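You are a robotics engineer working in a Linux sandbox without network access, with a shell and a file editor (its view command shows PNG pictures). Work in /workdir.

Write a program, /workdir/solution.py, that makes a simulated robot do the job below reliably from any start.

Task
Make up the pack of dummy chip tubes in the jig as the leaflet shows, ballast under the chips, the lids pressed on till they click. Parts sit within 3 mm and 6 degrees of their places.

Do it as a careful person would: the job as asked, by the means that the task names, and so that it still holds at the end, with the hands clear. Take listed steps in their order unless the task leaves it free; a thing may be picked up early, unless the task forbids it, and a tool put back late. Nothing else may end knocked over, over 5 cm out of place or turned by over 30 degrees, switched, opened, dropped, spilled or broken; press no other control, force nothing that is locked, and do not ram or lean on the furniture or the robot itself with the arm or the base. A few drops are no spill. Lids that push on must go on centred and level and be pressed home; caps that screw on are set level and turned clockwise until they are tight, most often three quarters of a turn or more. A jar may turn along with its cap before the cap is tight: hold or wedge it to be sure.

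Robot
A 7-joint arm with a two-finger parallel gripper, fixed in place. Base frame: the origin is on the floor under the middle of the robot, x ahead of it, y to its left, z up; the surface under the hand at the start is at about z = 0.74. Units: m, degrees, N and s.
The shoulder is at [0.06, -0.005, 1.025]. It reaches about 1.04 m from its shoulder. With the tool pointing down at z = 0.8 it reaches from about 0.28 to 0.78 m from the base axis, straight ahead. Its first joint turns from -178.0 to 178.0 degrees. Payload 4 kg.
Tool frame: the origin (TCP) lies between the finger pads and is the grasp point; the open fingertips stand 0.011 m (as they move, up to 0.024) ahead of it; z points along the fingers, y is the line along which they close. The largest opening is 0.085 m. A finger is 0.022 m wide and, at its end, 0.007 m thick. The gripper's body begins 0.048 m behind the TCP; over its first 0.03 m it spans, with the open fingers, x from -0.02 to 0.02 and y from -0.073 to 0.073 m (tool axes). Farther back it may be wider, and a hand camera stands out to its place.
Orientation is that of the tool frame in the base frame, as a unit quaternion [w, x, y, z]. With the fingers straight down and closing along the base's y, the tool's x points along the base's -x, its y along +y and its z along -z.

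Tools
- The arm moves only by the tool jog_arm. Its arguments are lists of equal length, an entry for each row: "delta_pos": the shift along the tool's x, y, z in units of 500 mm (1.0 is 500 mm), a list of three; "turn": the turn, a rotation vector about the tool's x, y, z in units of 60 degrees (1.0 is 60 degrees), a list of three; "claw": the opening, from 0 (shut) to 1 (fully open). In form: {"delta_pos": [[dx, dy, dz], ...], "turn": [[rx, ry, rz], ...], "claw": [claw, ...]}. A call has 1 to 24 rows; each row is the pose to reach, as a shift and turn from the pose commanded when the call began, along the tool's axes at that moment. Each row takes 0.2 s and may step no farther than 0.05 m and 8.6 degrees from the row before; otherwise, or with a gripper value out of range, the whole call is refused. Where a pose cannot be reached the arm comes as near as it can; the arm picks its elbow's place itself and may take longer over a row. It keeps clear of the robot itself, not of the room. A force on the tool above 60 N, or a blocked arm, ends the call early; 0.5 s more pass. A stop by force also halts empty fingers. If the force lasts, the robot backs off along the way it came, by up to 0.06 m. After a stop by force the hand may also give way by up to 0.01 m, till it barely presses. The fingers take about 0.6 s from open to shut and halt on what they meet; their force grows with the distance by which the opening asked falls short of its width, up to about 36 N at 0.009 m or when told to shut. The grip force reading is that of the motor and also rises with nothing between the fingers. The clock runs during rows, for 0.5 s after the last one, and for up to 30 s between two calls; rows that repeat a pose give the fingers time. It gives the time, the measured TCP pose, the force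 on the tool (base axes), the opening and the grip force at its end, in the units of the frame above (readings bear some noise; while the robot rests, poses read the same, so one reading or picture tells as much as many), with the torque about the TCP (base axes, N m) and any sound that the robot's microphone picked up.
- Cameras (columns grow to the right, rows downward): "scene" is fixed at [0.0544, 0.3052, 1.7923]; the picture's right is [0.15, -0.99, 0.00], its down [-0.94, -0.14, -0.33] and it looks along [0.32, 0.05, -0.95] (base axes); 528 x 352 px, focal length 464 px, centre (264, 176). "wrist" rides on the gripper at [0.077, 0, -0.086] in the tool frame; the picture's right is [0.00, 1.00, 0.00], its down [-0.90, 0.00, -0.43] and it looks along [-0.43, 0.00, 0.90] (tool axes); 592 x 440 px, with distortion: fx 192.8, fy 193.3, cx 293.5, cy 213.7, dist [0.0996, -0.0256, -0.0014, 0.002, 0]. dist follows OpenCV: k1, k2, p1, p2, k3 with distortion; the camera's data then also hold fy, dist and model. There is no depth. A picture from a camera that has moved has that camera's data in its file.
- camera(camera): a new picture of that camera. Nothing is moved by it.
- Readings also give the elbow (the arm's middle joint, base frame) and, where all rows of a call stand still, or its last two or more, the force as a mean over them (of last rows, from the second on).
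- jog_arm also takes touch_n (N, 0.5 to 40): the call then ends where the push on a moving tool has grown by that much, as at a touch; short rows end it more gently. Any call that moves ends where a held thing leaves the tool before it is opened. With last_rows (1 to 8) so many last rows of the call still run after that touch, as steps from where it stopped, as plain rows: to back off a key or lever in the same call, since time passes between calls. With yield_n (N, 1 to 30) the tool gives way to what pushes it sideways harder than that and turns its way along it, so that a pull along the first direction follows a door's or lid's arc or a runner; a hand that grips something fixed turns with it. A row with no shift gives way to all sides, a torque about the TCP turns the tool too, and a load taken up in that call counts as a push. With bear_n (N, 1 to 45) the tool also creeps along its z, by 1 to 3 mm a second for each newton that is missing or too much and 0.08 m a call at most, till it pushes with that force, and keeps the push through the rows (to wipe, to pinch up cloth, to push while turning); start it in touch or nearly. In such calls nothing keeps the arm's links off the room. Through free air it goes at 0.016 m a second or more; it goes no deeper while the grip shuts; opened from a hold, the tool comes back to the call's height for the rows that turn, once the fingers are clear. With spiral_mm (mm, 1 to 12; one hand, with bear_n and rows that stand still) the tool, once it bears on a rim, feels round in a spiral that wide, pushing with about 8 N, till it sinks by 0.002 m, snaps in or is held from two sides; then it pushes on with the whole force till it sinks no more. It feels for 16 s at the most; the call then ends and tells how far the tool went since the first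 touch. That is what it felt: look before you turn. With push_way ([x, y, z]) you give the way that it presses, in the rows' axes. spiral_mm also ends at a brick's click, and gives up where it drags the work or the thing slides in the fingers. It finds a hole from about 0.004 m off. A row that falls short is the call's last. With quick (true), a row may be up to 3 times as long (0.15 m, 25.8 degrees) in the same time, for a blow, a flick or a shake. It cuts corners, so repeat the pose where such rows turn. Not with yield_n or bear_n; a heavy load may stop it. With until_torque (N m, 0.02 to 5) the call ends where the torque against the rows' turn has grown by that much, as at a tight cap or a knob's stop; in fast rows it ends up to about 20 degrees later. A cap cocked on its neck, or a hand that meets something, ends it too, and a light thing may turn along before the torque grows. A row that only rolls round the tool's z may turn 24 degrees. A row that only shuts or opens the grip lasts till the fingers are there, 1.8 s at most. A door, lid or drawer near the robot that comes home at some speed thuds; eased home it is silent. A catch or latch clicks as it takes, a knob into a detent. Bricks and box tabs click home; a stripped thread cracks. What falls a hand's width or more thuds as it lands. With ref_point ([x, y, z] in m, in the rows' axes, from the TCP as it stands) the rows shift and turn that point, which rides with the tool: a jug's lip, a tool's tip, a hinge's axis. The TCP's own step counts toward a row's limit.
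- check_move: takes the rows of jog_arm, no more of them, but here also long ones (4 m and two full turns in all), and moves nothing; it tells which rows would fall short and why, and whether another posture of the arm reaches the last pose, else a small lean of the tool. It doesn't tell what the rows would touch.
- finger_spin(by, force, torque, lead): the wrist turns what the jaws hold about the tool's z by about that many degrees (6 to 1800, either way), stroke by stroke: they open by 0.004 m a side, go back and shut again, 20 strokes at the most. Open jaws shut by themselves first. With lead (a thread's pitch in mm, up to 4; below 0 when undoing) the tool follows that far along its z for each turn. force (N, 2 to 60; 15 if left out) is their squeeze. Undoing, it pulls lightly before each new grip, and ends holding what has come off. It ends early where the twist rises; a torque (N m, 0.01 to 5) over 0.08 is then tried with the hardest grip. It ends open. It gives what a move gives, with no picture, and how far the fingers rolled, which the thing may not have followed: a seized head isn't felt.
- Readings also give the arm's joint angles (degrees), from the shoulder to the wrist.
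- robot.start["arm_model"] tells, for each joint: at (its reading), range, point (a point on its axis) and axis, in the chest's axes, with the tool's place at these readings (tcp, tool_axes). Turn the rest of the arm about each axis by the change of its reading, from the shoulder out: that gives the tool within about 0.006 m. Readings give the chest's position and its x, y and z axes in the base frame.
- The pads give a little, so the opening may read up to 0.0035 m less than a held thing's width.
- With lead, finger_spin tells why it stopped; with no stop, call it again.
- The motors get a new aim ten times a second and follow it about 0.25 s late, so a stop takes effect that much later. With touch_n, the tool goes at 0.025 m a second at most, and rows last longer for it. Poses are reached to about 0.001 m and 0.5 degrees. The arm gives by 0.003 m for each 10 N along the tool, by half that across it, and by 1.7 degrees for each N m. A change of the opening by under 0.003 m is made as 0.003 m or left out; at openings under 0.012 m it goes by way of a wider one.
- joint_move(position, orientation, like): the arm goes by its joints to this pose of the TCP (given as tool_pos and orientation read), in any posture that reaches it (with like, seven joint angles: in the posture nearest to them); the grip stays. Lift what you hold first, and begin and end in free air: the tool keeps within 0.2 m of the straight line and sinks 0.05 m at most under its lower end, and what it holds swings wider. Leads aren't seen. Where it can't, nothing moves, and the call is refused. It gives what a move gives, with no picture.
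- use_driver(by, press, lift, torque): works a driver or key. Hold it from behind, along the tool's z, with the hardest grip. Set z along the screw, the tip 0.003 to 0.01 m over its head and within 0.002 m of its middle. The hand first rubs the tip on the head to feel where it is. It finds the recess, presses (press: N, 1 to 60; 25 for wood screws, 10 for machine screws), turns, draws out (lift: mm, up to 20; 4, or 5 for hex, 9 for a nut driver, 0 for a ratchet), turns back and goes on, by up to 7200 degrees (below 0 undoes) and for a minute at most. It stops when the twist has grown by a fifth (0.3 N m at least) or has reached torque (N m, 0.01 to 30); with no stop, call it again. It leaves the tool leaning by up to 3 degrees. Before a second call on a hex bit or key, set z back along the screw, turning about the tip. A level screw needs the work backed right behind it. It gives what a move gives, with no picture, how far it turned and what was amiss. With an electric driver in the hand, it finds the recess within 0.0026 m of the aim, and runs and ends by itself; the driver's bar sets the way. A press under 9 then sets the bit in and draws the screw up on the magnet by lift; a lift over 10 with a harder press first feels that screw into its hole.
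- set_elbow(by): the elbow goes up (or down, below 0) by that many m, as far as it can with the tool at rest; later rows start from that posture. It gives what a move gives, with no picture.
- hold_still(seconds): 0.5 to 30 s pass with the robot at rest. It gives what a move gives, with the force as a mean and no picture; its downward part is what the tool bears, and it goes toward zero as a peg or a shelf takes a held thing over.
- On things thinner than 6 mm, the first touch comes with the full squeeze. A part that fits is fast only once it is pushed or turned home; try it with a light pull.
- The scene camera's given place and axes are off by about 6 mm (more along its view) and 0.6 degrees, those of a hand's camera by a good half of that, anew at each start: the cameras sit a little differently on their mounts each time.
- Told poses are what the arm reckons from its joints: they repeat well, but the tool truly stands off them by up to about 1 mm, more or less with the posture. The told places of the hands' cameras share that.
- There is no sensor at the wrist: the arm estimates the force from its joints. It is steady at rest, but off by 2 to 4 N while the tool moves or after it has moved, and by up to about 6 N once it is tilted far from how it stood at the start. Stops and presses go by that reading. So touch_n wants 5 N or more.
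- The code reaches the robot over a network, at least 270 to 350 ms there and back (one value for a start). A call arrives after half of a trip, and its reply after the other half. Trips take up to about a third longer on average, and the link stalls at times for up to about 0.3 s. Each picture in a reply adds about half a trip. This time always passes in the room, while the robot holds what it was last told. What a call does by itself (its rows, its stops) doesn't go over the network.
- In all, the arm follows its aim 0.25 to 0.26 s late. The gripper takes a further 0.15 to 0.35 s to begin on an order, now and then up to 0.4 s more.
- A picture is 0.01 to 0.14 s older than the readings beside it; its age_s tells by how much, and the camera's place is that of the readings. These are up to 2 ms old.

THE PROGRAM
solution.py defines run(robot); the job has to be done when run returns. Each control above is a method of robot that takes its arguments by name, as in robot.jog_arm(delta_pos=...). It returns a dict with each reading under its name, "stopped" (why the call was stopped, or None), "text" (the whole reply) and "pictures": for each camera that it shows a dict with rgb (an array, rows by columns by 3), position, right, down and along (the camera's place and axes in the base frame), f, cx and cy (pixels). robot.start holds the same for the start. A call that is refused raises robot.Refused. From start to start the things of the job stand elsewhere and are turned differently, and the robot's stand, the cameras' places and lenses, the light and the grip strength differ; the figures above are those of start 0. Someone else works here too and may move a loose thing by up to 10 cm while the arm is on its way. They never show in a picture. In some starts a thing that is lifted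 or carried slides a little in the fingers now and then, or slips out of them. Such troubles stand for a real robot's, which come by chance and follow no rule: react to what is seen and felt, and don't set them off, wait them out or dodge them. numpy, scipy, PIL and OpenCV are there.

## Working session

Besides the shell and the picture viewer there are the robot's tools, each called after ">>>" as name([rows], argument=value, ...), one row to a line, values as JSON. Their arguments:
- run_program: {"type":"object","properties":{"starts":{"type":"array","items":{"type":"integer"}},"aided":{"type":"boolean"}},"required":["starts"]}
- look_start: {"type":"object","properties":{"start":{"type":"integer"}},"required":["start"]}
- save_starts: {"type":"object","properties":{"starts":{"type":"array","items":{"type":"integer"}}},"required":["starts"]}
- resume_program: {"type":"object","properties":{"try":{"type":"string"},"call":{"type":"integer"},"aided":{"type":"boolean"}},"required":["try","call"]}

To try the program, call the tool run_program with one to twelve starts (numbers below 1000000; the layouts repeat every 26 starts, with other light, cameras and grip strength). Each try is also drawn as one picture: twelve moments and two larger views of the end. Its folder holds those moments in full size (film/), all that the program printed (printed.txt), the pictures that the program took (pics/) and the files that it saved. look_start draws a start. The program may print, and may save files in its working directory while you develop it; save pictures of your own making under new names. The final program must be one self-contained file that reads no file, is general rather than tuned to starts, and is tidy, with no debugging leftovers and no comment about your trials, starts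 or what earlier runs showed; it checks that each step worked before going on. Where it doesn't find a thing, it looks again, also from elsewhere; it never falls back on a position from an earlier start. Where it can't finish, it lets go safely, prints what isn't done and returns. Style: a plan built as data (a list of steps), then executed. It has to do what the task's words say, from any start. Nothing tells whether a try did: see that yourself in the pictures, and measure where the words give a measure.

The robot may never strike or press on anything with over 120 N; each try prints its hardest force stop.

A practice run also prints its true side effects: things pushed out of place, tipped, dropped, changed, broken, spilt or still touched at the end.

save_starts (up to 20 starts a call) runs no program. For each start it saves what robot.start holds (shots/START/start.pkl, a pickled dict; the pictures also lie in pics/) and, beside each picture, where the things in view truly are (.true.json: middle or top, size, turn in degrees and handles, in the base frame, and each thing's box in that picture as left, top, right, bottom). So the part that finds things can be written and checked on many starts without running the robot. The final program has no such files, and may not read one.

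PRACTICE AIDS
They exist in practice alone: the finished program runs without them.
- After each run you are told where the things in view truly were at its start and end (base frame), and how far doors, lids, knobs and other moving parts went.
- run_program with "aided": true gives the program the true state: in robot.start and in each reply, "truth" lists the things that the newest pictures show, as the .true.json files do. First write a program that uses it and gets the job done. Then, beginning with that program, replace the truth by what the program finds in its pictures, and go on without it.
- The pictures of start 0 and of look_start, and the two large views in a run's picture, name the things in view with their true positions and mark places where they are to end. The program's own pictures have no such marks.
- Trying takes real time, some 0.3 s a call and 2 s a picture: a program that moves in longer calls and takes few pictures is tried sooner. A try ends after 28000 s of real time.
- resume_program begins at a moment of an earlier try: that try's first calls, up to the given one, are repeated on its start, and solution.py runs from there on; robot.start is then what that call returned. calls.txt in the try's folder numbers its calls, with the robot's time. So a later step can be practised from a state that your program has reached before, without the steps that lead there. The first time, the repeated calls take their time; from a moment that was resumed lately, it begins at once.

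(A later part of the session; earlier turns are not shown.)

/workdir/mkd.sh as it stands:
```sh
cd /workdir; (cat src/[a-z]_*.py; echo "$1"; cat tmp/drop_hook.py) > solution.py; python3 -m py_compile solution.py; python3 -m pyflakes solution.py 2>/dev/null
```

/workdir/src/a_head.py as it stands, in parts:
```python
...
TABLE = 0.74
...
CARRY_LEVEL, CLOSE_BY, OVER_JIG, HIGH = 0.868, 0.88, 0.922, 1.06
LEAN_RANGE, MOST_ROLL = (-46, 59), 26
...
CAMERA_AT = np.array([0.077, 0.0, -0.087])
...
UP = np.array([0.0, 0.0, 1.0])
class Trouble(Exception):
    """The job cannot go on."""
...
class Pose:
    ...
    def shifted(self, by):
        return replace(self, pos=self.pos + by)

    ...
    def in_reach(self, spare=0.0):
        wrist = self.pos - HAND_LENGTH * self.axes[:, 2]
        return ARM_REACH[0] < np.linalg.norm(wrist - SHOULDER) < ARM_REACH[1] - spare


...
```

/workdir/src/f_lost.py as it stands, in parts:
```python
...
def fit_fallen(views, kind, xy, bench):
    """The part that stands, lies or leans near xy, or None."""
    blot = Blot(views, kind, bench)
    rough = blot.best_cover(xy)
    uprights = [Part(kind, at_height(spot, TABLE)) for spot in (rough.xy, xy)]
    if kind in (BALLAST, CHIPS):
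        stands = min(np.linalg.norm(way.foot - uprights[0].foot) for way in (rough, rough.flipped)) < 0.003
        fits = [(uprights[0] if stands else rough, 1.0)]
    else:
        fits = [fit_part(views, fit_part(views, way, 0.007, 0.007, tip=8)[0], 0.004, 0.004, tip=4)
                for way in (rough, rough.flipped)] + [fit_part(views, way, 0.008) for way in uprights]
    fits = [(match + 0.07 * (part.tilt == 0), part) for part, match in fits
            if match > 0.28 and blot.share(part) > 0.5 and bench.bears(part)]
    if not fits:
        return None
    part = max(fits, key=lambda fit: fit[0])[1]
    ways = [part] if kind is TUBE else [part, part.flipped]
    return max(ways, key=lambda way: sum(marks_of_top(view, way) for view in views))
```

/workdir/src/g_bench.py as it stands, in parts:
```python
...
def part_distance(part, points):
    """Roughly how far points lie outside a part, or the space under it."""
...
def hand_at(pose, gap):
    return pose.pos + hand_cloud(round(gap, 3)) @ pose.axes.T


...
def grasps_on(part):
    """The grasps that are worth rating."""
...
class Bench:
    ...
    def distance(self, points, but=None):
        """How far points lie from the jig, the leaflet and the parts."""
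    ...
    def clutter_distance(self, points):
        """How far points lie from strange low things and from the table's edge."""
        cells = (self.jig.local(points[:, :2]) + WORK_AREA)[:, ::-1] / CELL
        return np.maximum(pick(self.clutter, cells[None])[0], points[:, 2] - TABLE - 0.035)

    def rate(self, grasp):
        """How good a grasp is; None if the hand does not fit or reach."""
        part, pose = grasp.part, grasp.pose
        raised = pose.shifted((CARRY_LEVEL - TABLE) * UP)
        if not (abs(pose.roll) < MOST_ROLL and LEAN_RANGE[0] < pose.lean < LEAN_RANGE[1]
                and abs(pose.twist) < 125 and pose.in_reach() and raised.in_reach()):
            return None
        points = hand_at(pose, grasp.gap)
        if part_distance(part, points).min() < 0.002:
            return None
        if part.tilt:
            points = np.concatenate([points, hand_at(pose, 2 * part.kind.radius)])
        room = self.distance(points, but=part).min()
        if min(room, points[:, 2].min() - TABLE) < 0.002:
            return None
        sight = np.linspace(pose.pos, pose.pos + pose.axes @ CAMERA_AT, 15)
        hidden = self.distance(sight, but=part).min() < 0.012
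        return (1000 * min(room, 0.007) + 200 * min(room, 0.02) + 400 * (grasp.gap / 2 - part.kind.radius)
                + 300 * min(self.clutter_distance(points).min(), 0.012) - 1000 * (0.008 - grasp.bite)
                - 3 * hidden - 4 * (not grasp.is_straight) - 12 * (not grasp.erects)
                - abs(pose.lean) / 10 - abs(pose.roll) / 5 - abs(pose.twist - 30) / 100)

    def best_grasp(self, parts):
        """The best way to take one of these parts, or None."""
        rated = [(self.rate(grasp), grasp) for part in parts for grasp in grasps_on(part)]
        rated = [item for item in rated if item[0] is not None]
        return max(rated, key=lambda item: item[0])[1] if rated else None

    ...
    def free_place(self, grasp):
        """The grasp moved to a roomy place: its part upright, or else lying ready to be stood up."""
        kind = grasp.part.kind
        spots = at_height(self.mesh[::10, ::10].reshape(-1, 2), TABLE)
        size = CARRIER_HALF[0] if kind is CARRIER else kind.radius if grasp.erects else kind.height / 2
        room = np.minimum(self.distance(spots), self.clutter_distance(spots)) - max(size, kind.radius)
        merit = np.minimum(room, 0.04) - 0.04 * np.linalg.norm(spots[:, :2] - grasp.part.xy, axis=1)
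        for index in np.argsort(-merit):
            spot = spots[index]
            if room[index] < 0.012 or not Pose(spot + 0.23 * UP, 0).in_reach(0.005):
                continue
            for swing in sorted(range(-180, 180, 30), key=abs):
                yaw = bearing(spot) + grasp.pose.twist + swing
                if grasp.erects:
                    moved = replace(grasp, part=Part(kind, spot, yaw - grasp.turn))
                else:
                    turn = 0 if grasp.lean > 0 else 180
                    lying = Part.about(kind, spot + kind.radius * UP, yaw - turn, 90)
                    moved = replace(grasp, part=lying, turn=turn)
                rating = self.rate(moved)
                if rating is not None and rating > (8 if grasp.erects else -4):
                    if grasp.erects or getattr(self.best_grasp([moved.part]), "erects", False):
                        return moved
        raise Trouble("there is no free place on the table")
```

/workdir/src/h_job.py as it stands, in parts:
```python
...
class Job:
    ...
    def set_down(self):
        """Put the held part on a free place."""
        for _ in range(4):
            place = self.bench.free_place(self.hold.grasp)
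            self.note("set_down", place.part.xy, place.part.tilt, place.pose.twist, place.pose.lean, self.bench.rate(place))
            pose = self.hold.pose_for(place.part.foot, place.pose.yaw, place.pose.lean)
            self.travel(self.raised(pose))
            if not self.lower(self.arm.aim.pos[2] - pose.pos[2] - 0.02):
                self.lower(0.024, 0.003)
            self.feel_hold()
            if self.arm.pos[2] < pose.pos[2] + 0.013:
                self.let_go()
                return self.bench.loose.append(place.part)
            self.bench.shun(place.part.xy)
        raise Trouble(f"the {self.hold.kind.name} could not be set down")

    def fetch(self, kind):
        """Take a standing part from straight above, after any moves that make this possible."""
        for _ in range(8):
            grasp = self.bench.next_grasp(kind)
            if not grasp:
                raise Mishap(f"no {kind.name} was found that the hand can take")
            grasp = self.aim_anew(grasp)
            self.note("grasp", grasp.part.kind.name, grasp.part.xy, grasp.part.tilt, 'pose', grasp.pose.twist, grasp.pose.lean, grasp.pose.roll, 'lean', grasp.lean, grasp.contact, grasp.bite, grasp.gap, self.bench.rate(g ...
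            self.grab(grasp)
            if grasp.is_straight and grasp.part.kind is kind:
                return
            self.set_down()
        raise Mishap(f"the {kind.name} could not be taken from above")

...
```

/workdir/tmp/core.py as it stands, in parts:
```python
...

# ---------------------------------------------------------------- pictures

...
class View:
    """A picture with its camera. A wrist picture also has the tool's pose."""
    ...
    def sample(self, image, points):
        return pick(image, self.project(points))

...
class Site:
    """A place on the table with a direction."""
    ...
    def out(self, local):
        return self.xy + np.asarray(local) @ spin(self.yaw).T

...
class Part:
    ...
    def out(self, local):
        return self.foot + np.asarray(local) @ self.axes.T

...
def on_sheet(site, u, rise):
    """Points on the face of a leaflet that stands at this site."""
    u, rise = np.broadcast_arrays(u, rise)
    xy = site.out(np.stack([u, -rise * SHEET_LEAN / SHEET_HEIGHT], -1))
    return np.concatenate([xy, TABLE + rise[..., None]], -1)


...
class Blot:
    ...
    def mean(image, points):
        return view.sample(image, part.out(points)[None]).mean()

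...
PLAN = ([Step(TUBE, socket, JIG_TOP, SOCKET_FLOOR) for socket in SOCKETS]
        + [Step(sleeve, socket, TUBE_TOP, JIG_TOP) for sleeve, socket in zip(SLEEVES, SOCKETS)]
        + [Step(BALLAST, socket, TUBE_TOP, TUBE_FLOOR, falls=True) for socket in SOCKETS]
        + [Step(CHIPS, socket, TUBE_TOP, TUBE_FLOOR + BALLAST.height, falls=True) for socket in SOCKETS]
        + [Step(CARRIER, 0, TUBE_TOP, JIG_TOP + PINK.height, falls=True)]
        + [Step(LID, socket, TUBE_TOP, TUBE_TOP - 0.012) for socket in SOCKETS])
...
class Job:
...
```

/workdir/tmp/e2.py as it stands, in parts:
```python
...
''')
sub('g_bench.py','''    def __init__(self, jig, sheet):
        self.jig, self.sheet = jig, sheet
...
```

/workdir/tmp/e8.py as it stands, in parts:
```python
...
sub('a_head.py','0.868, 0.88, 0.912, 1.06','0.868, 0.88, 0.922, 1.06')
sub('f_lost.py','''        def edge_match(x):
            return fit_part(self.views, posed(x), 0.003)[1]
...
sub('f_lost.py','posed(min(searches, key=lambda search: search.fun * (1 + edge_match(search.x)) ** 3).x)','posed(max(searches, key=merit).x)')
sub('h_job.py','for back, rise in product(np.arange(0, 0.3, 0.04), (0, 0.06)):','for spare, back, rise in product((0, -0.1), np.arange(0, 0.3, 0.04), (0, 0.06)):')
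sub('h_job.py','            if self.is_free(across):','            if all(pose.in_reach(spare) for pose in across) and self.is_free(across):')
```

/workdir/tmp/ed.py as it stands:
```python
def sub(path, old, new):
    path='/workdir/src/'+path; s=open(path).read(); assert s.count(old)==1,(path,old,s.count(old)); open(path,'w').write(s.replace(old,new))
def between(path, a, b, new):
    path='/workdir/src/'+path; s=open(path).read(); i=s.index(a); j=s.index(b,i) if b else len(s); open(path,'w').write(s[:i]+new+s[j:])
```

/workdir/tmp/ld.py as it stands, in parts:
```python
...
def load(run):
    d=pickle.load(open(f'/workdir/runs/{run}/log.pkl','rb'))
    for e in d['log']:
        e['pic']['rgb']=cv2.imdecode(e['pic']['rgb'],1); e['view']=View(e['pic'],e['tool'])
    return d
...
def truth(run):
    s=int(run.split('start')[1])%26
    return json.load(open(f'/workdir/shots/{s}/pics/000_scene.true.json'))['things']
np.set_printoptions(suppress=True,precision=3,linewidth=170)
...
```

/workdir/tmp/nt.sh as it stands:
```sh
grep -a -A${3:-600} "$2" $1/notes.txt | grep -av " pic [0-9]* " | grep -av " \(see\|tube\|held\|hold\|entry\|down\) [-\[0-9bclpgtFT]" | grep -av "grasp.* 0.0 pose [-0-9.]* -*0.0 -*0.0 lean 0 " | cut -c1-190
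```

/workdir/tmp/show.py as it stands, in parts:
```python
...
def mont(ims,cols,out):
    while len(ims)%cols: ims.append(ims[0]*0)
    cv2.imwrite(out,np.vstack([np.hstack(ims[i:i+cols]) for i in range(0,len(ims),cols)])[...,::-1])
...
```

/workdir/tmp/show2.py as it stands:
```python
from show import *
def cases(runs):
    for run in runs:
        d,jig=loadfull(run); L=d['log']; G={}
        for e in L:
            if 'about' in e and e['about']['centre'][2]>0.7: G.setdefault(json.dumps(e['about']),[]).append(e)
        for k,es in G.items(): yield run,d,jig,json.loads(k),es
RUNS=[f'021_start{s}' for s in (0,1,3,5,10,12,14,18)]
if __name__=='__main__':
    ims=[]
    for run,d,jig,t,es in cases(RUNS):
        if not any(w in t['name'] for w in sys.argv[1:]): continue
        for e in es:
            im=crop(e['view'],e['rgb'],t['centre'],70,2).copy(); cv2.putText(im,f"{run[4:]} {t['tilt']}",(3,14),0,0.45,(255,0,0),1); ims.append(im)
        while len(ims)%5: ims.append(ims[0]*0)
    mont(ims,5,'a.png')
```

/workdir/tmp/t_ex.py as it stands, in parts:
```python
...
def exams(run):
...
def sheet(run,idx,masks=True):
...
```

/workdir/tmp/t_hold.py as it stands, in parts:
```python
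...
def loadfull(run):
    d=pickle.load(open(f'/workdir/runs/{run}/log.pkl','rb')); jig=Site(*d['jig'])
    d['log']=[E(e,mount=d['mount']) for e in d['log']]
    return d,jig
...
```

```bash
cd /workdir; sh tmp/nt.sh runs/027_start2 "MISHAP FORCED" | grep -av fitted; echo;  sh tmp/nt.sh runs/027_start9 "MISHAP FORCED" | grep -av fitted
```

```text
t107/12 MISHAP FORCED at the lift
t193/19 survey 16 16
t275/27 MISHAP FORCED over the jig
t343/33 survey 14 15
t406/50 set_down [0.6676 0.26  ] 0.0 -10.4151 54.4618 9.3939
t474/51 set_down [0.5276 0.48  ] 0.0 -9.8944 50.0 8.8011
t509 STOP/HEARD  thud [0.5115 0.4363 0.9202] [0.5114 0.4363 0.9202] 0.0631
t509/51 MISHAP FORCED at the lift
t563/57 survey 14 14
t675/66 grasp green sleeve [0.763  0.5066] 0.0 pose -30.3015 40.0 -0.0 lean 40 0.051 0.008 0.069 9.0592
t687/66 MISHAP the fingers missed the green sleeve
t756/72 survey 12 12
t774/78 examine green sleeve [0.8258 0.5103] (array([0.825 , 0.5103, 0.774 ]), 0, 0.0)
t784/78 grasp green sleeve [0.8246 0.5107] 0.0 pose -30.3662 58.0 -0.0 lean 58 0.051 0.008 0.061 4.3199

t105/12 MISHAP FORCED at the lift
t187/18 survey 15 16
t244/32 set_down [ 0.5872 -0.23  ] 90 16.8042 15.8027 2.0878
t276/33 set_down [0.5863 0.41  ] 0.0 10.0347 10.0 13.0003
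t340/36 set_down [0.6264 0.35  ] 0.0 30.594 30.0 11.1941
t372/37 MISHAP FORCED at the lift
t439/43 survey 14 15
t558/65 set_down [ 0.5872 -0.23  ] 0.0 77.8189 -43.0351 11.0183
t594/66 MISHAP FORCED at the lift
t646/72 survey 14 14
t771/80 MISHAP FORCED over the jig
t836/85 survey 11 12
t854/91 examine green sleeve [0.4786 0.1738] (array([0.4689, 0.1855, 0.7866]), 132, 146.9)
t872/96 examine green sleeve [0.4689 0.1855] (array([0.4688, 0.1856, 0.7865]), 131, 147.2)
t883/97 grasp green sleeve [0.4688 0.1856] 147.1611 pose 119.1996 0.0 -5.4033 lean 147.5594 0.017 0.008 0.077 1.7411
t892/101 set_down [0.6064 0.33  ] 90 -93.1222 57.5594 -3.1872
t931/107 examine green sleeve [0.6064 0.33  ] (array([0.6082, 0.3318, 0.7655]), 298, 90.6)
t943/109 grasp green sleeve [0.6082 0.3318] 90.5899 pose -95.8698 -34.3928 -12.1472 lean 55.599 0.051 0.008 0.077 7.0493
t954/109 set_down [0.6064 0.33  ] 0.0 -66.6902 55.599 9.2732
t1111/111 MISHAP the ballast slipped out of the fingers
t1176/115 survey 9 9
t1193/118 examine ballast [0.3927 0.0977] (array([0.3844, 0.098 , 0.7595]), 258, np.float64(90.1))
t1252/127 examine ballast [0.3844 0.098 ] (array([0.3845, 0.0981, 0.7595]), -102, np.float64(90.0))
t1264/128 grasp ballast [0.3845 0.0981] 89.9735 pose -112.2696 -35.0 -0.0 lean 54.9735 0.044 0.008 0.065 5.6444
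t1274/128 set_down [0.4668 0.0098] 0.0 -83.7613 54.9735 8.5533
t1350/130 MISHAP FORCED at the sight pose
t1430/133 survey 6 7
t1447/139 examine chip stack [0.5667 0.1379] (array([0.5682, 0.1347, 0.8485]), 84, np.float64(17.9))
t1466/147 examine chip stack [0.5682 0.1347] (array([0.5672, 0.1351, 0.8485]), 71, np.float64(18.6))
t1479/149 grasp chip stack [0.5672 0.1351] 18.5995 pose 57.0046 0.0 -0.0 lean 18.5995 0.032 0.008 0.065 13.691
t1485/149 set_down [0.6666 0.1701] 0.0 57.3385 18.5995 9.4397
t1516/150 MISHAP the fingers missed the chip stack
t1598/153 survey 7 7
t1614/158 examine chip stack [0.6658 0.1598] (array([0.6659, 0.1597, 0.758 ]), 0, 0.0)
t1632/162 examine chip stack [ 0.5071 -0.1731] (array([ 0.5061, -0.1738,  0.758 ]), 0, 0.0)
t1767/165 MISHAP FORCED at the lift
t1817/168 survey 4 4
t1883/169 MISHAP FORCED at the lift
t1965/171 survey 3 3
t1982/176 examine lid [ 0.6921 -0.1121] (array([ 0.692 , -0.1125,  0.748 ]), 0, 0.0)
t2037/178 press snap [ 0.0002 -0.0002 -0.0004] [0.2, 1.1, 2.4]
t2060 STOP/HEARD  thud, thud [ 0.3748 -0.2056  0.8532] [ 0.3748 -0.2057  0.8532] 0.07
t2060/178 MISHAP FORCED at the lift
t2128/180 survey 1 2
t2144/186 examine lid [ 0.7989 -0.0577] None
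t2164/192 examine lid [0.5539 0.6899] None
t2205/194 survey 1 2
t2221/202 examine lid [0.5499 0.6899] None
t2244/207 examine lid [ 0.7989 -0.0577] None
t2262/214 examine lid [ 0.8074 -0.4297] None
t2284/221 examine lid [0.3346 0.1816] (array([0.3334, 0.1877, 0.7619]), 0, 75.6)
t2298/221 grasp lid [ 0.8051 -0.1865] 0.0 pose 30.1935 20.0 -0.0 lean 20 0.0153 0.008 0.07 12.1981
t2308/221 set_down [ 0.7071 -0.1699] 0.0 30.3686 20.0 12.1963
t2313/221 MISHAP the lid slipped out of the fingers
t2378/223 survey 1 2
t2396/227 examine lid [ 0.8034 -0.1835] (array([ 0.8029, -0.184 ,  0.748 ]), 0, 0.0)
t2412/232 examine lid [ 0.7989 -0.0577] None
t2431/236 examine lid [0.5579 0.6899] None
t2470/238 survey 1 2
t2490/243 examine lid [ 0.8031 -0.1835] (array([ 0.803 , -0.1838,  0.748 ]), 0, 0.0)
t2513/249 examine lid [0.5499 0.6899] None
t2534/253 examine lid [ 0.7989 -0.0577] None
t2552/258 examine lid [ 0.8354 -0.4297] None
t2598/260 survey 1 2
t2615/264 examine lid [ 0.8032 -0.1835] (array([ 0.8027, -0.184 ,  0.748 ]), 0, 0.0)
t2636/271 examine lid [0.5499 0.6899] None
t2653/276 examine lid [0.4659 0.6898] None
t2663 STOP/HEARD   [0.4208 0.623  0.9488] [0.4205 0.6227 1.0357] 0.0704
```

```bash
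cd /workdir/tmp && cat > e9.py <<'E'
from ed import *
between('g_bench.py','    def rate(self, grasp):','    def best_grasp','''    def roominess(self, grasp):
        """How much room the hand has at a grasp (up to about 15); 0 if it does not fit or reach."""
        part, pose = grasp.part, grasp.pose
        raised = pose.shifted((CARRY_LEVEL - TABLE) * UP)
        if not (abs(pose.roll) < MOST_ROLL and LEAN_RANGE[0] < pose.lean < LEAN_RANGE[1]
                and abs(pose.twist) < 125 and pose.in_reach() and raised.in_reach()):
            return 0
        points = hand_at(pose, grasp.gap)
        if part_distance(part, points).min() < 0.002:
            return 0
        if part.tilt:
            points = np.concatenate([points, hand_at(pose, 2 * part.kind.radius)])
        room = self.distance(points, but=part).min()
        if min(room, points[:, 2].min() - TABLE) < 0.002:
            return 0
        return (1000 * min(room, 0.007) + 200 * min(room, 0.02)
                + 300 * np.clip(self.clutter_distance(points).min(), 0, 0.012))

    def ease(self, grasp):
        """How well a grasp holds, shows its part to the camera and leads on to the fitting."""
        part, pose = grasp.part, grasp.pose
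        sight = np.linspace(pose.pos, pose.pos + pose.axes @ CAMERA_AT, 15)
        hidden = self.distance(sight, but=part).min() < 0.012
        return (400 * (grasp.gap / 2 - part.kind.radius) + 1000 * grasp.bite
                - 3 * hidden - 4 * (not grasp.is_straight) - 12 * (not grasp.erects)
                - abs(pose.lean) / 10 - abs(pose.roll) / 5 - abs(pose.twist - 30) / 100)

''')
sub('g_bench.py','''        rated = [(self.rate(grasp), grasp) for part in parts for grasp in grasps_on(part)]
        rated = [item for item in rated if item[0] is not None]
''','''        rooms = [(self.roominess(grasp), grasp) for part in parts for grasp in grasps_on(part)]
        rated = [(room + self.ease(grasp), grasp) for room, grasp in rooms if room]
''')
sub('g_bench.py','''                rating = self.rate(moved)
                if rating is not None and rating > (8 if grasp.erects else -4):
''','''                if self.roominess(moved) > 13:
''')
sub('h_job.py','self.bench.rate(place)','self.bench.roominess(place)')
sub('h_job.py','self.bench.rate(grasp)','self.bench.roominess(grasp)')
E
python3 e9.py; grep -a -B5 "examine lid .0.3346" ../runs/027_start9/notes.txt | head -3; cat > t_x.py <<'E'
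from t_ex import *
ims=[]
for i,es,kind,xy,b,jig,t in exams('027_start9'):
    if abs(xy[0]-0.3346)<0.001: ims+=sheet('027_start9',[i])
mont(ims,8,'a.png')
E
python3 t_x.py
```

```text
t2262/214 examine lid [ 0.8074 -0.4297] None
t2275/214 pic 415 examine
t2278/214 pic 416 examine
027_start9 415 lid None | [-1.2  6.1 -8.1] 0 76 | 0.11 0.21 0.16 sil 0.78 tilt 74 0.28 0.29 0.29 0.29 0.10 0.10
```

View /workdir/tmp/a.png

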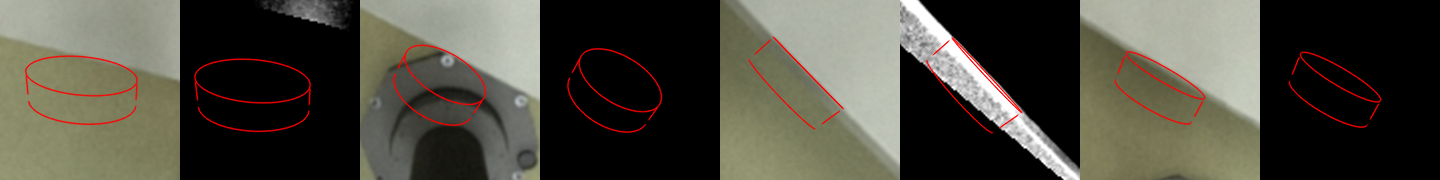

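```bash
cd /workdir/tmp && python3 - <<'E'
from ed import *
sub('f_lost.py','if match > 0.28 and','if match > 0.32 and')
E
cat >> drop_hook.py <<'E'
if 'ORDER' in globals():
    PLAN[:]=[PLAN[i] for i in ORDER]+[s for i,s in enumerate(PLAN) if i not in ORDER]
    _do=Job.do_next
    def do_next(self,todo):
        if len(todo)<=16-len(ORDER): raise Trouble('END OF SHORT PLAN')
        return _do(self,todo)
    Job.do_next=do_next
E
cd ..; sh mkd.sh "ORDER=[0,13,1,14,2,15]; DROP_SEED=3; DROP_OVER=0.25; DROP_P=dict(lid=1)"
```

```text
(no output)
```

>>> run_program(starts=[12,18], aided=true)

```text
start 12: the program ran to its end; ended at 963 s after 436 calls; force stops 0; side effects: none; picture: runs/028_start12/film.png
truly, at the start (base frame, m): plain tube middle [0.444, 0.348, 0.787], turned 119.0 degrees; pink sleeve middle [0.512, 0.603, 0.774], turned -179.0 degrees; ballast weight middle [0.426, 0.23, 0.765], turned 123.0 degrees; fake chip stack middle [0.46, 0.161, 0.758], turned 161.0 degrees; plain tube middle [0.729, 0.355, 0.787], turned -172.0 degrees; green sleeve middle [0.738, 0.538, 0.774], turned 81.0 degrees; ballast weight middle [0.762, -0.086, 0.765], turned -135.0 degrees; fake chip stack middle [0.577, 0.089, 0.758], turned -118.0 degrees; plain tube middle [0.53, 0.428, 0.787], turned -67.0 degrees; blue sleeve middle [0.464, 0.527, 0.774], turned -157.0 degrees; ballast weight middle [0.709, 0.165, 0.765], turned 173.0 degrees; fake chip stack middle [0.561, -0.089, 0.758], turned -118.0 degrees; tube carrier middle [0.529, 0.262, 0.754], turned -90.0 degrees; tube lid middle [0.482, -0.156, 0.748], turned 159.0 degrees; tube lid middle [0.734, 0.055, 0.748], turned -118.0 degrees; tube lid middle [0.519, 0.005, 0.748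], turned 125.0 degrees
truly, at the end (base frame, m): plain tube middle [0.617, 0.355, 0.795], turned 141.0 degrees; pink sleeve middle [0.512, 0.603, 0.774], turned -179.0 degrees; ballast weight middle [0.426, 0.23, 0.765], turned 123.0 degrees; fake chip stack middle [0.46, 0.161, 0.758], turned 161.0 degrees; plain tube middle [0.617, 0.207, 0.795], turned -139.0 degrees; green sleeve middle [0.738, 0.538, 0.774], turned 81.0 degrees; ballast weight middle [0.762, -0.086, 0.765], turned -135.0 degrees; fake chip stack middle [0.577, 0.089, 0.758], turned -118.0 degrees; plain tube middle [0.617, 0.281, 0.795], turned -46.0 degrees; blue sleeve middle [0.464, 0.527, 0.774], turned -157.0 degrees; ballast weight middle [0.709, 0.165, 0.765], turned 173.0 degrees; fake chip stack middle [0.561, -0.089, 0.758], turned -118.0 degrees; tube carrier middle [0.529, 0.262, 0.754], turned -90.0 degrees; tube lid middle [0.617, 0.207, 0.839], turned 9.0 degrees; tube lid middle [0.617, 0.281, 0.839], turned -76.0 degrees; tube lid middle [0.617, 0.355, 0.839], turned -175.0 degrees
lid (left): FORCED at the lift
lid (middle): FORCED at the lift
lid (right): FORCED at the lift
Stopped: END OF SHORT PLAN. Not done: pink sleeve (left), green sleeve (middle), blue sleeve (right), ballast (left), ballast (middle), ballast (right), chip stack (left), chip stack (middle), chip stack (right), carrier (middle).

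start 18: the program ran to its end; ended at 1169 s after 532 calls; force stops 0; side effects: none; picture: runs/028_start18/film.png
truly, at the start (base frame, m): plain tube middle [0.417, 0.425, 0.787], turned 31.0 degrees; pink sleeve middle [0.445, 0.52, 0.774], turned -7.0 degrees; ballast weight middle [0.511, 0.015, 0.765], turned 7.0 degrees; fake chip stack middle [0.684, -0.188, 0.758], turned -92.0 degrees; plain tube middle [0.597, 0.521, 0.787], turned -144.0 degrees; green sleeve middle [0.686, 0.532, 0.774], turned -54.0 degrees; ballast weight middle [0.467, -0.218, 0.765], turned -95.0 degrees; fake chip stack middle [0.625, 0.0, 0.758], turned -47.0 degrees; plain tube middle [0.674, 0.41, 0.787], turned -16.0 degrees; blue sleeve middle [0.699, 0.252, 0.774], turned -32.0 degrees; ballast weight middle [0.555, 0.199, 0.765], turned -72.0 degrees; fake chip stack middle [0.499, 0.074, 0.758], turned 98.0 degrees; tube carrier middle [0.47, 0.247, 0.754], turned -90.0 degrees; tube lid middle [0.468, -0.077, 0.748], turned -3.0 degrees; tube lid middle [0.686, 0.142, 0.748], turned -74.0 degrees; tube lid middle [0.596, -0.117, 0.748], turned -81.0 degrees
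truly, at the end (base frame, m): plain tube middle [0.617, 0.304, 0.795], turned 46.0 degrees; pink sleeve middle [0.445, 0.52, 0.774], turned -7.0 degrees; ballast weight middle [0.511, 0.015, 0.765], turned 7.0 degrees; fake chip stack middle [0.684, -0.188, 0.758], turned -92.0 degrees; plain tube middle [0.618, 0.231, 0.795], turned -123.0 degrees; green sleeve middle [0.686, 0.532, 0.774], turned -54.0 degrees; fake chip stack middle [0.626, -0.001, 0.758], turned -48.0 degrees; plain tube middle [0.618, 0.157, 0.795], turned -11.0 degrees; blue sleeve middle [0.699, 0.252, 0.774], turned -32.0 degrees; ballast weight middle [0.555, 0.199, 0.765], turned -72.0 degrees; fake chip stack middle [0.499, 0.074, 0.758], turned 98.0 degrees; tube carrier middle [0.47, 0.247, 0.754], turned -90.0 degrees; tube lid middle [0.618, 0.157, 0.839], turned -104.0 degrees; tube lid middle [0.618, 0.231, 0.839], turned 13.0 degrees; tube lid middle [0.617, 0.304, 0.839], turned -10.0 degrees; tube pack leaflet middle [0.86, 0.213, 0.873], turned -86.0 degrees
lid (left): FORCED at the lift
tube (middle): the tube is not where it was
tube (middle): the tube has moved in the fingers
lid (middle): FORCED at the lift
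tube (right): the tube has moved in the fingers
tube (right): the tube has moved in the fingers
lid (right): FORCED at the sight pose
Stopped: END OF SHORT PLAN. Not done: pink sleeve (left), green sleeve (middle), blue sleeve (right), ballast (left), ballast (middle), ballast (right), chip stack (left), chip stack (middle), chip stack (right), carrier (middle).
```

```bash
cd /workdir; sh tmp/nt.sh runs/028_start12 "MISHAP FORCED" | grep -av fitted; echo;  sh tmp/nt.sh runs/028_start18 "MISHAP FORCED" | grep -av fitted; grep -a " hold " runs/028_start18/notes.txt | tr '\n' ';'
```

```text
t141/12 MISHAP FORCED at the lift
t224/17 survey 15 15
t243/21 examine lid [0.7656 0.0794] (array([0.7649, 0.0792, 0.748 ]), 0, 0.0)
t297/22 press snap [ 0.0009  0.0017 -0.0001] [-0.9, 0.9, 2.8]
t356/23 MISHAP FORCED at the lift
t425/28 survey 13 13
t446/32 examine lid [ 0.5654 -0.1335] (array([ 0.5651, -0.1332,  0.748 ]), 180, 180.0)
t456/33 grasp lid [0.765  0.0792] 0.0 pose 30.0991 10.0 -0.0 lean 10 0.0138 0.008 0.07 13.4507
t467/33 set_down [0.7165 0.0806] 0.0 30.1882 10.0 14.6
t531/35 press snap [ 0.0003  0.0013 -0.    ] [-2.4, 1.9, 4.7]
t544/35 set_down [0.4963 0.4405] 0.0 10.1458 20.0 14.6
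t610/43 examine lid [ 0.5651 -0.1332] (array([ 0.565 , -0.1334,  0.748 ]), 180, 180.0)
t622/44 grasp lid [ 0.565  -0.1334] 180.0 pose -46.185 -35.0 -0.0 lean 145.0 -0.0009 0.008 0.078 12.3541
t633/46 set_down [ 0.4966 -0.1595] 90 45.3301 55.0 13.4644
t667/52 examine lid [ 0.4966 -0.1595] (array([ 0.4986, -0.1606,  0.7653]), 25, 89.7)
t676/53 grasp lid [ 0.4986 -0.1606] 89.6918 pose 41.8889 -35.0 -0.0 lean 54.6918 0.0176 0.008 0.078 14.6
t687/53 set_down [ 0.4966 -0.1595] 0.0 103.0116 54.6918 13.9302
t726 STOP/HEARD  thud [ 0.4813 -0.1583  0.8584] [ 0.4814 -0.1584  0.8584] 0.0705
t726/53 MISHAP FORCED at the lift
t779/57 survey 11 11
t800/62 examine lid [ 0.6018 -0.1254] (array([ 0.6015, -0.1249,  0.748 ]), 180, 180.0)
t817/67 examine lid [ 0.6015 -0.1249] (array([ 0.6015, -0.1249,  0.748 ]), 180, 180.0)
t827/68 grasp lid [ 0.6015 -0.1249] 180.0 pose -57.6875 -35.0 -0.0 lean 145.0 -0.0009 0.008 0.078 13.0963
t837/69 set_down [ 0.6566 -0.0994] 90 -89.3608 55.0 14.1513
t870/75 examine lid [ 0.6566 -0.0994] (array([ 0.6674, -0.0974,  0.7651]), 264, 91.5)
t880/76 grasp lid [ 0.6674 -0.0974] 91.5136 pose -86.433 -35.0 0.0 lean 56.5136 0.0176 0.008 0.078 14.6
t890/76 set_down [ 0.6566 -0.0994] 0.0 -87.3571 56.5136 13.8325
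t959/76 press snap [ 0.0002  0.0026 -0.    ] [-2.3, 1.7, 3.9]

t140/13 MISHAP FORCED at the lift
t223/17 survey 15 15
t244/22 examine lid [ 0.484  -0.0676] (array([ 0.4834, -0.0678,  0.748 ]), 0, 0.0)
t298/22 press snap [ 0.0008  0.0015 -0.0004] [-1.0, 1.0, 3.9]
t303/23 MISHAP the tube is not where it was
t368/27 survey 14 14
t400/32 set_down [0.5368 0.4692] 0.0 30.4138 20.0 14.6
t431/33 MISHAP the tube has moved in the fingers
t431/33 set_down [0.5368 0.4692] 0.0 29.9637 0.0 14.6
t504/34 MISHAP FORCED at the lift
t571/40 survey 13 13
t593/46 examine lid [ 0.5746 -0.0268] (array([ 0.5745, -0.0268,  0.7467]), -65, 169.5)
t649/48 press snap [ 0.0011  0.0007 -0.0002] [-0.3, 0.2, 3.4]
t662/48 set_down [0.5568 0.4492] 0.0 31.318 50.0 14.11
t705/48 MISHAP the tube has moved in the fingers
t705/48 set_down [0.5568 0.4492] 0.0 29.9382 0.0 14.6
t736/49 MISHAP the tube has moved in the fingers
t736/49 set_down [0.5568 0.4492] 0.0 29.9406 0.0 14.6
t800/55 examine lid [ 0.5745 -0.0268] (array([ 0.5744, -0.0268,  0.7454]), 76, 171.4)
t811/56 grasp lid [ 0.5744 -0.0268] 171.4077 pose -100.022 -42.0 -0.0 lean 146.5923 -0.0007 0.004 0.078 12.7147
t821/57 set_down [ 0.5766 -0.0708] 90 112.063 56.5923 14.57
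t861/63 examine lid [ 0.5766 -0.0708] (array([ 0.5732, -0.0366,  0.748 ]), 180, 180.0)
t871/64 grasp lid [ 0.5732 -0.0366] 180.0 pose -105.6387 -35.0 -0.0 lean 145.0 -0.0009 0.008 0.078 13.6383
t881/65 set_down [ 0.5766 -0.0708] 90 106.1984 55.0 14.6
t920/71 examine lid [ 0.5766 -0.0708] (array([ 0.5708, -0.0704,  0.7659]), 97, 89.7)
t931/73 grasp lid [ 0.5708 -0.0704] 89.6661 pose 102.8298 -35.0 -0.0 lean 54.6661 0.0176 0.008 0.078 12.6364
t941/73 set_down [ 0.5766 -0.0708] 0.0 103.8341 54.6661 14.6
t980/73 MISHAP FORCED at the sight pose
t1030/77 survey 10 11
t1049/83 examine lid [0.6166 0.0371] (array([0.6136, 0.0321, 0.7615]), 106, 15.2)
t1067/88 examine lid [0.6136 0.0321] (array([0.6138, 0.0323, 0.7613]), 112, 15.6)
t1078/89 grasp lid [0.6138 0.0323] 15.5966 pose 108.5247 0.0 -0.0 lean 15.5966 0.0147 0.008 0.078 13.5049
t1088/89 set_down [ 0.6966 -0.0509] 0.0 108.7931 15.5966 14.6
t1099/89 set_down [ 0.5566 -0.0708] 0.0 108.8587 15.5966 14.6
t1164/90 press snap [0.0022 0.0005 0.001 ] [0.7, 0.7, 3.1]
t99/12 hold 0.25 0.4662;t109/12 hold 0.25 0.4358;t268/22 hold -0.5 0.4197;t277/22 hold -0.5 0.4308;t431/33 hold 6.25 0.2915;t462/33 hold 0.25 0.4405;t471/34 hold 0.25 0.3662;t620/48 hold 0.25 0.3108;t629/48 hold 0.25 0.3375;t696/48 hold 1.25 0.3797;t705/48 hold 2.0 0.3141;t736/49 hold 7.75 0.2533;t767/49 hold 0.25 0.3984;t776/49 hold 0.5 0.329;t978/73 hold -0.25 0.4422;t1135/90 hold -0.25 0.4249;t1143/90 hold -0.25 0.3845;
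```

```bash
cd /workdir && ls . tmp | head -150 | tr '\n' ' '; cd tmp; cat > t_leaf.py <<'E'
from t_stray import *
best=None
for run in ['023_start10','023_start14','023_start17','028_start12','020_start7']:
    d,jig=loadfull(run); S=Site(*d['sheet'])
    u,r=np.meshgrid(np.linspace(0.21,-0.21,1260),np.linspace(0.265,0,930))
    P=on_sheet(S,u,r); acc=np.zeros(P.shape); W=np.zeros(P.shape[:2])+1e-9
    n=np.cross(P[0,1]-P[0,0],P[1,0]-P[0,0]); n/=np.linalg.norm(n)
    for e in d['log'][:60]:
        if e['hold']: continue
        v=e['view']; D=np.linalg.norm(P-v.origin,axis=-1); c=np.abs((P-v.origin)@n)/D
        w=(v.sample(v.clear,P)>0.99)*(c/D)**1
        m=w>W; acc[m]=v.sample(v.rgb,P)[m]; W[m]=w[m]
    if best is None or W.mean()>best[0]: best=(W.mean(),acc)
cv2.imwrite('a.png',best[1][...,::-1])
E
python3 t_leaf.py
```

```text
.: __pycache__ mk.sh mkd.sh pics runs shots solution.py src start0 tmp  tmp: a.png b.png base.py cal.pkl cal0.py core.py drop_hook.py e1.py e2.py e3.py e4.py e5.py e6.py e7.py e8.py e9.py ed.py ev.sh exp_drop.py exp_head.py g.py geo.py jigs.pkl jigs.py ld.py leaf.py m0.png m18.png m9.png mont.py nt.sh o2.txt show.py show2.py sl_021_start0_pink.pkl sl_021_start18_pink.pkl src_old stray.pkl t_19.py t_bal.py t_band.py t_cal.py t_ch.py t_det.py t_ex.py t_hold.py t_hold2.py t_hold3.py t_hv.py t_look.py t_one.py t_out.py t_plan.py t_shape.py t_sheet.py t_shift.py t_stray.py t_stray2.py t_warm.py t_wrap.py t_x.py tr.py v1.py v2.py x0.npy [ WARN:0@40.507] global loadsave.cpp:1063 imwrite_ Unsupported depth image for selected encoder is fallbacked to CV_8U.
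```

View /workdir/tmp/a.png

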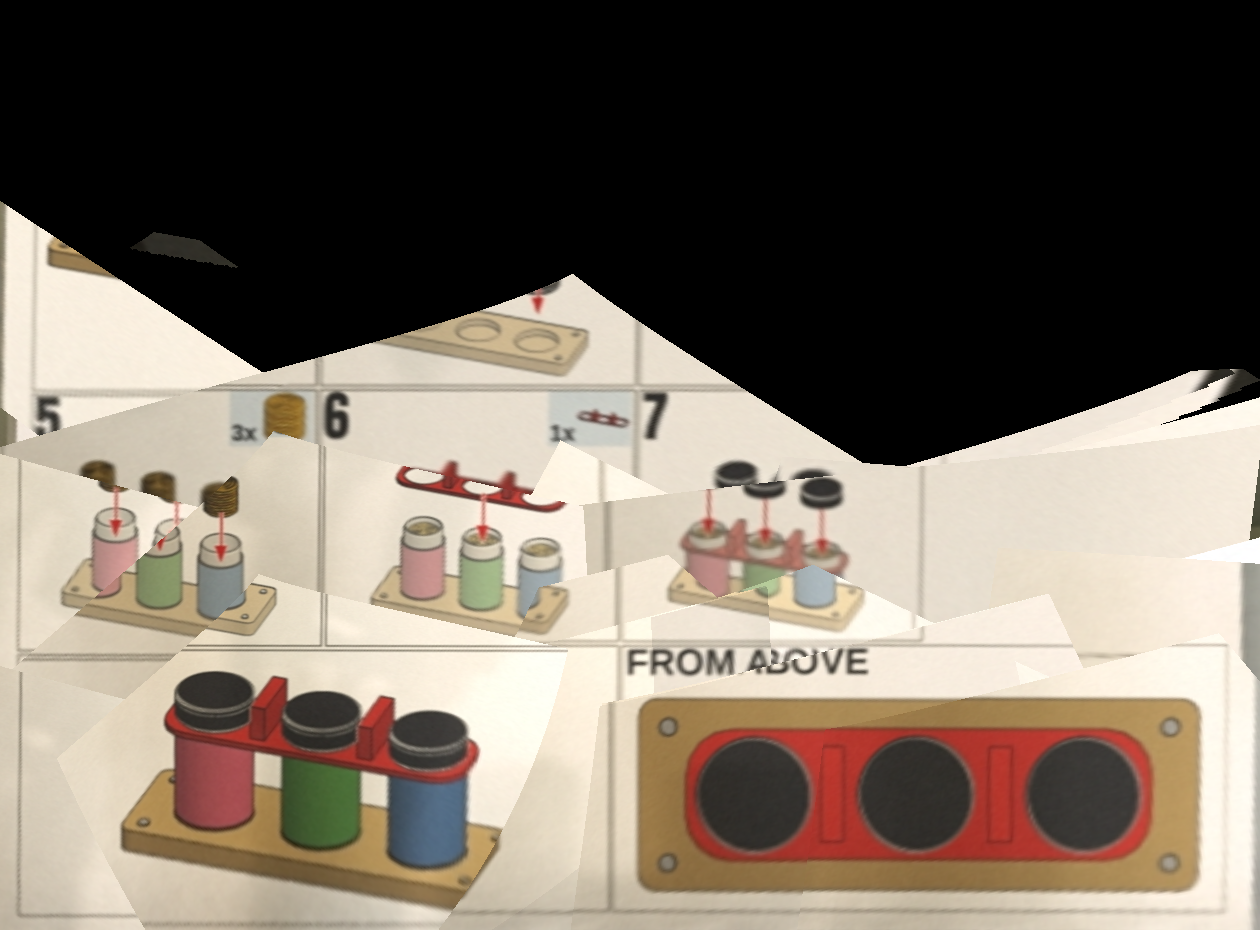

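```bash
cd /workdir/tmp; cat > t_leaf2.py <<'E'
from t_stray import *
ims=[]
for s in range(26):
    st=pickle.load(open(f'/workdir/shots/{s}/start.pkl','rb')); v=View(st['pictures']['scene'])
    T=[t for t in json.load(open(f'/workdir/shots/{s}/pics/000_scene.true.json'))['things'] if t['name']=='tube pack leaflet']
    if not T: print(s,'none'); continue
    t=T[0]; S=Site(np.array(t['centre'][:2]),t['yaw']+180); S=Site(S.out([0,0.085]),S.yaw)
    u,r=np.meshgrid(np.linspace(0.23,-0.23,230),np.linspace(0.28,-0.02,170))
    im=v.sample(v.rgb,on_sheet(S,u,r)).astype(np.uint8).copy(); cv2.putText(im,str(s),(200,20),0,0.5,(255,0,0),1); ims.append(im)
mont(ims,6,'a.png')
E
python3 t_leaf2.py
```

```text
0 none
1 none
2 none
3 none
4 none
5 none
6 none
7 none
8 none
9 none
10 none
11 none
12 none
13 none
14 none
15 none
16 none
17 none
18 none
19 none
20 none
21 none
22 none
23 none
24 none
25 noneTraceback (most recent call last):
  File "/workdir/tmp/t_leaf2.py", line 10, in <module>
    mont(ims,6,'a.png')
    ~~~~^^^^^^^^^^^^^^^
  File "/workdir/tmp/show.py", line 9, in mont
    cv2.imwrite(out,np.vstack([np.hstack(ims[i:i+cols]) for i in range(0,len(ims),cols)])[...,::-1])
                    ~~~~~~~~~^^^^^^^^^^^^^^^^^^^^^^^^^^^^^^^^^^^^^^^^^^^^^^^^^^^^^^^^^^^^
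    return _nx.concatenate(arrs, 0, dtype=dtype, casting=casting)
           ~~~~~~~~~~~~~~~^^^^^^^^^^^^^^^^^^^^^^^^^^^^^^^^^^^^^^^
ValueError: need at least one array to concatenate
```

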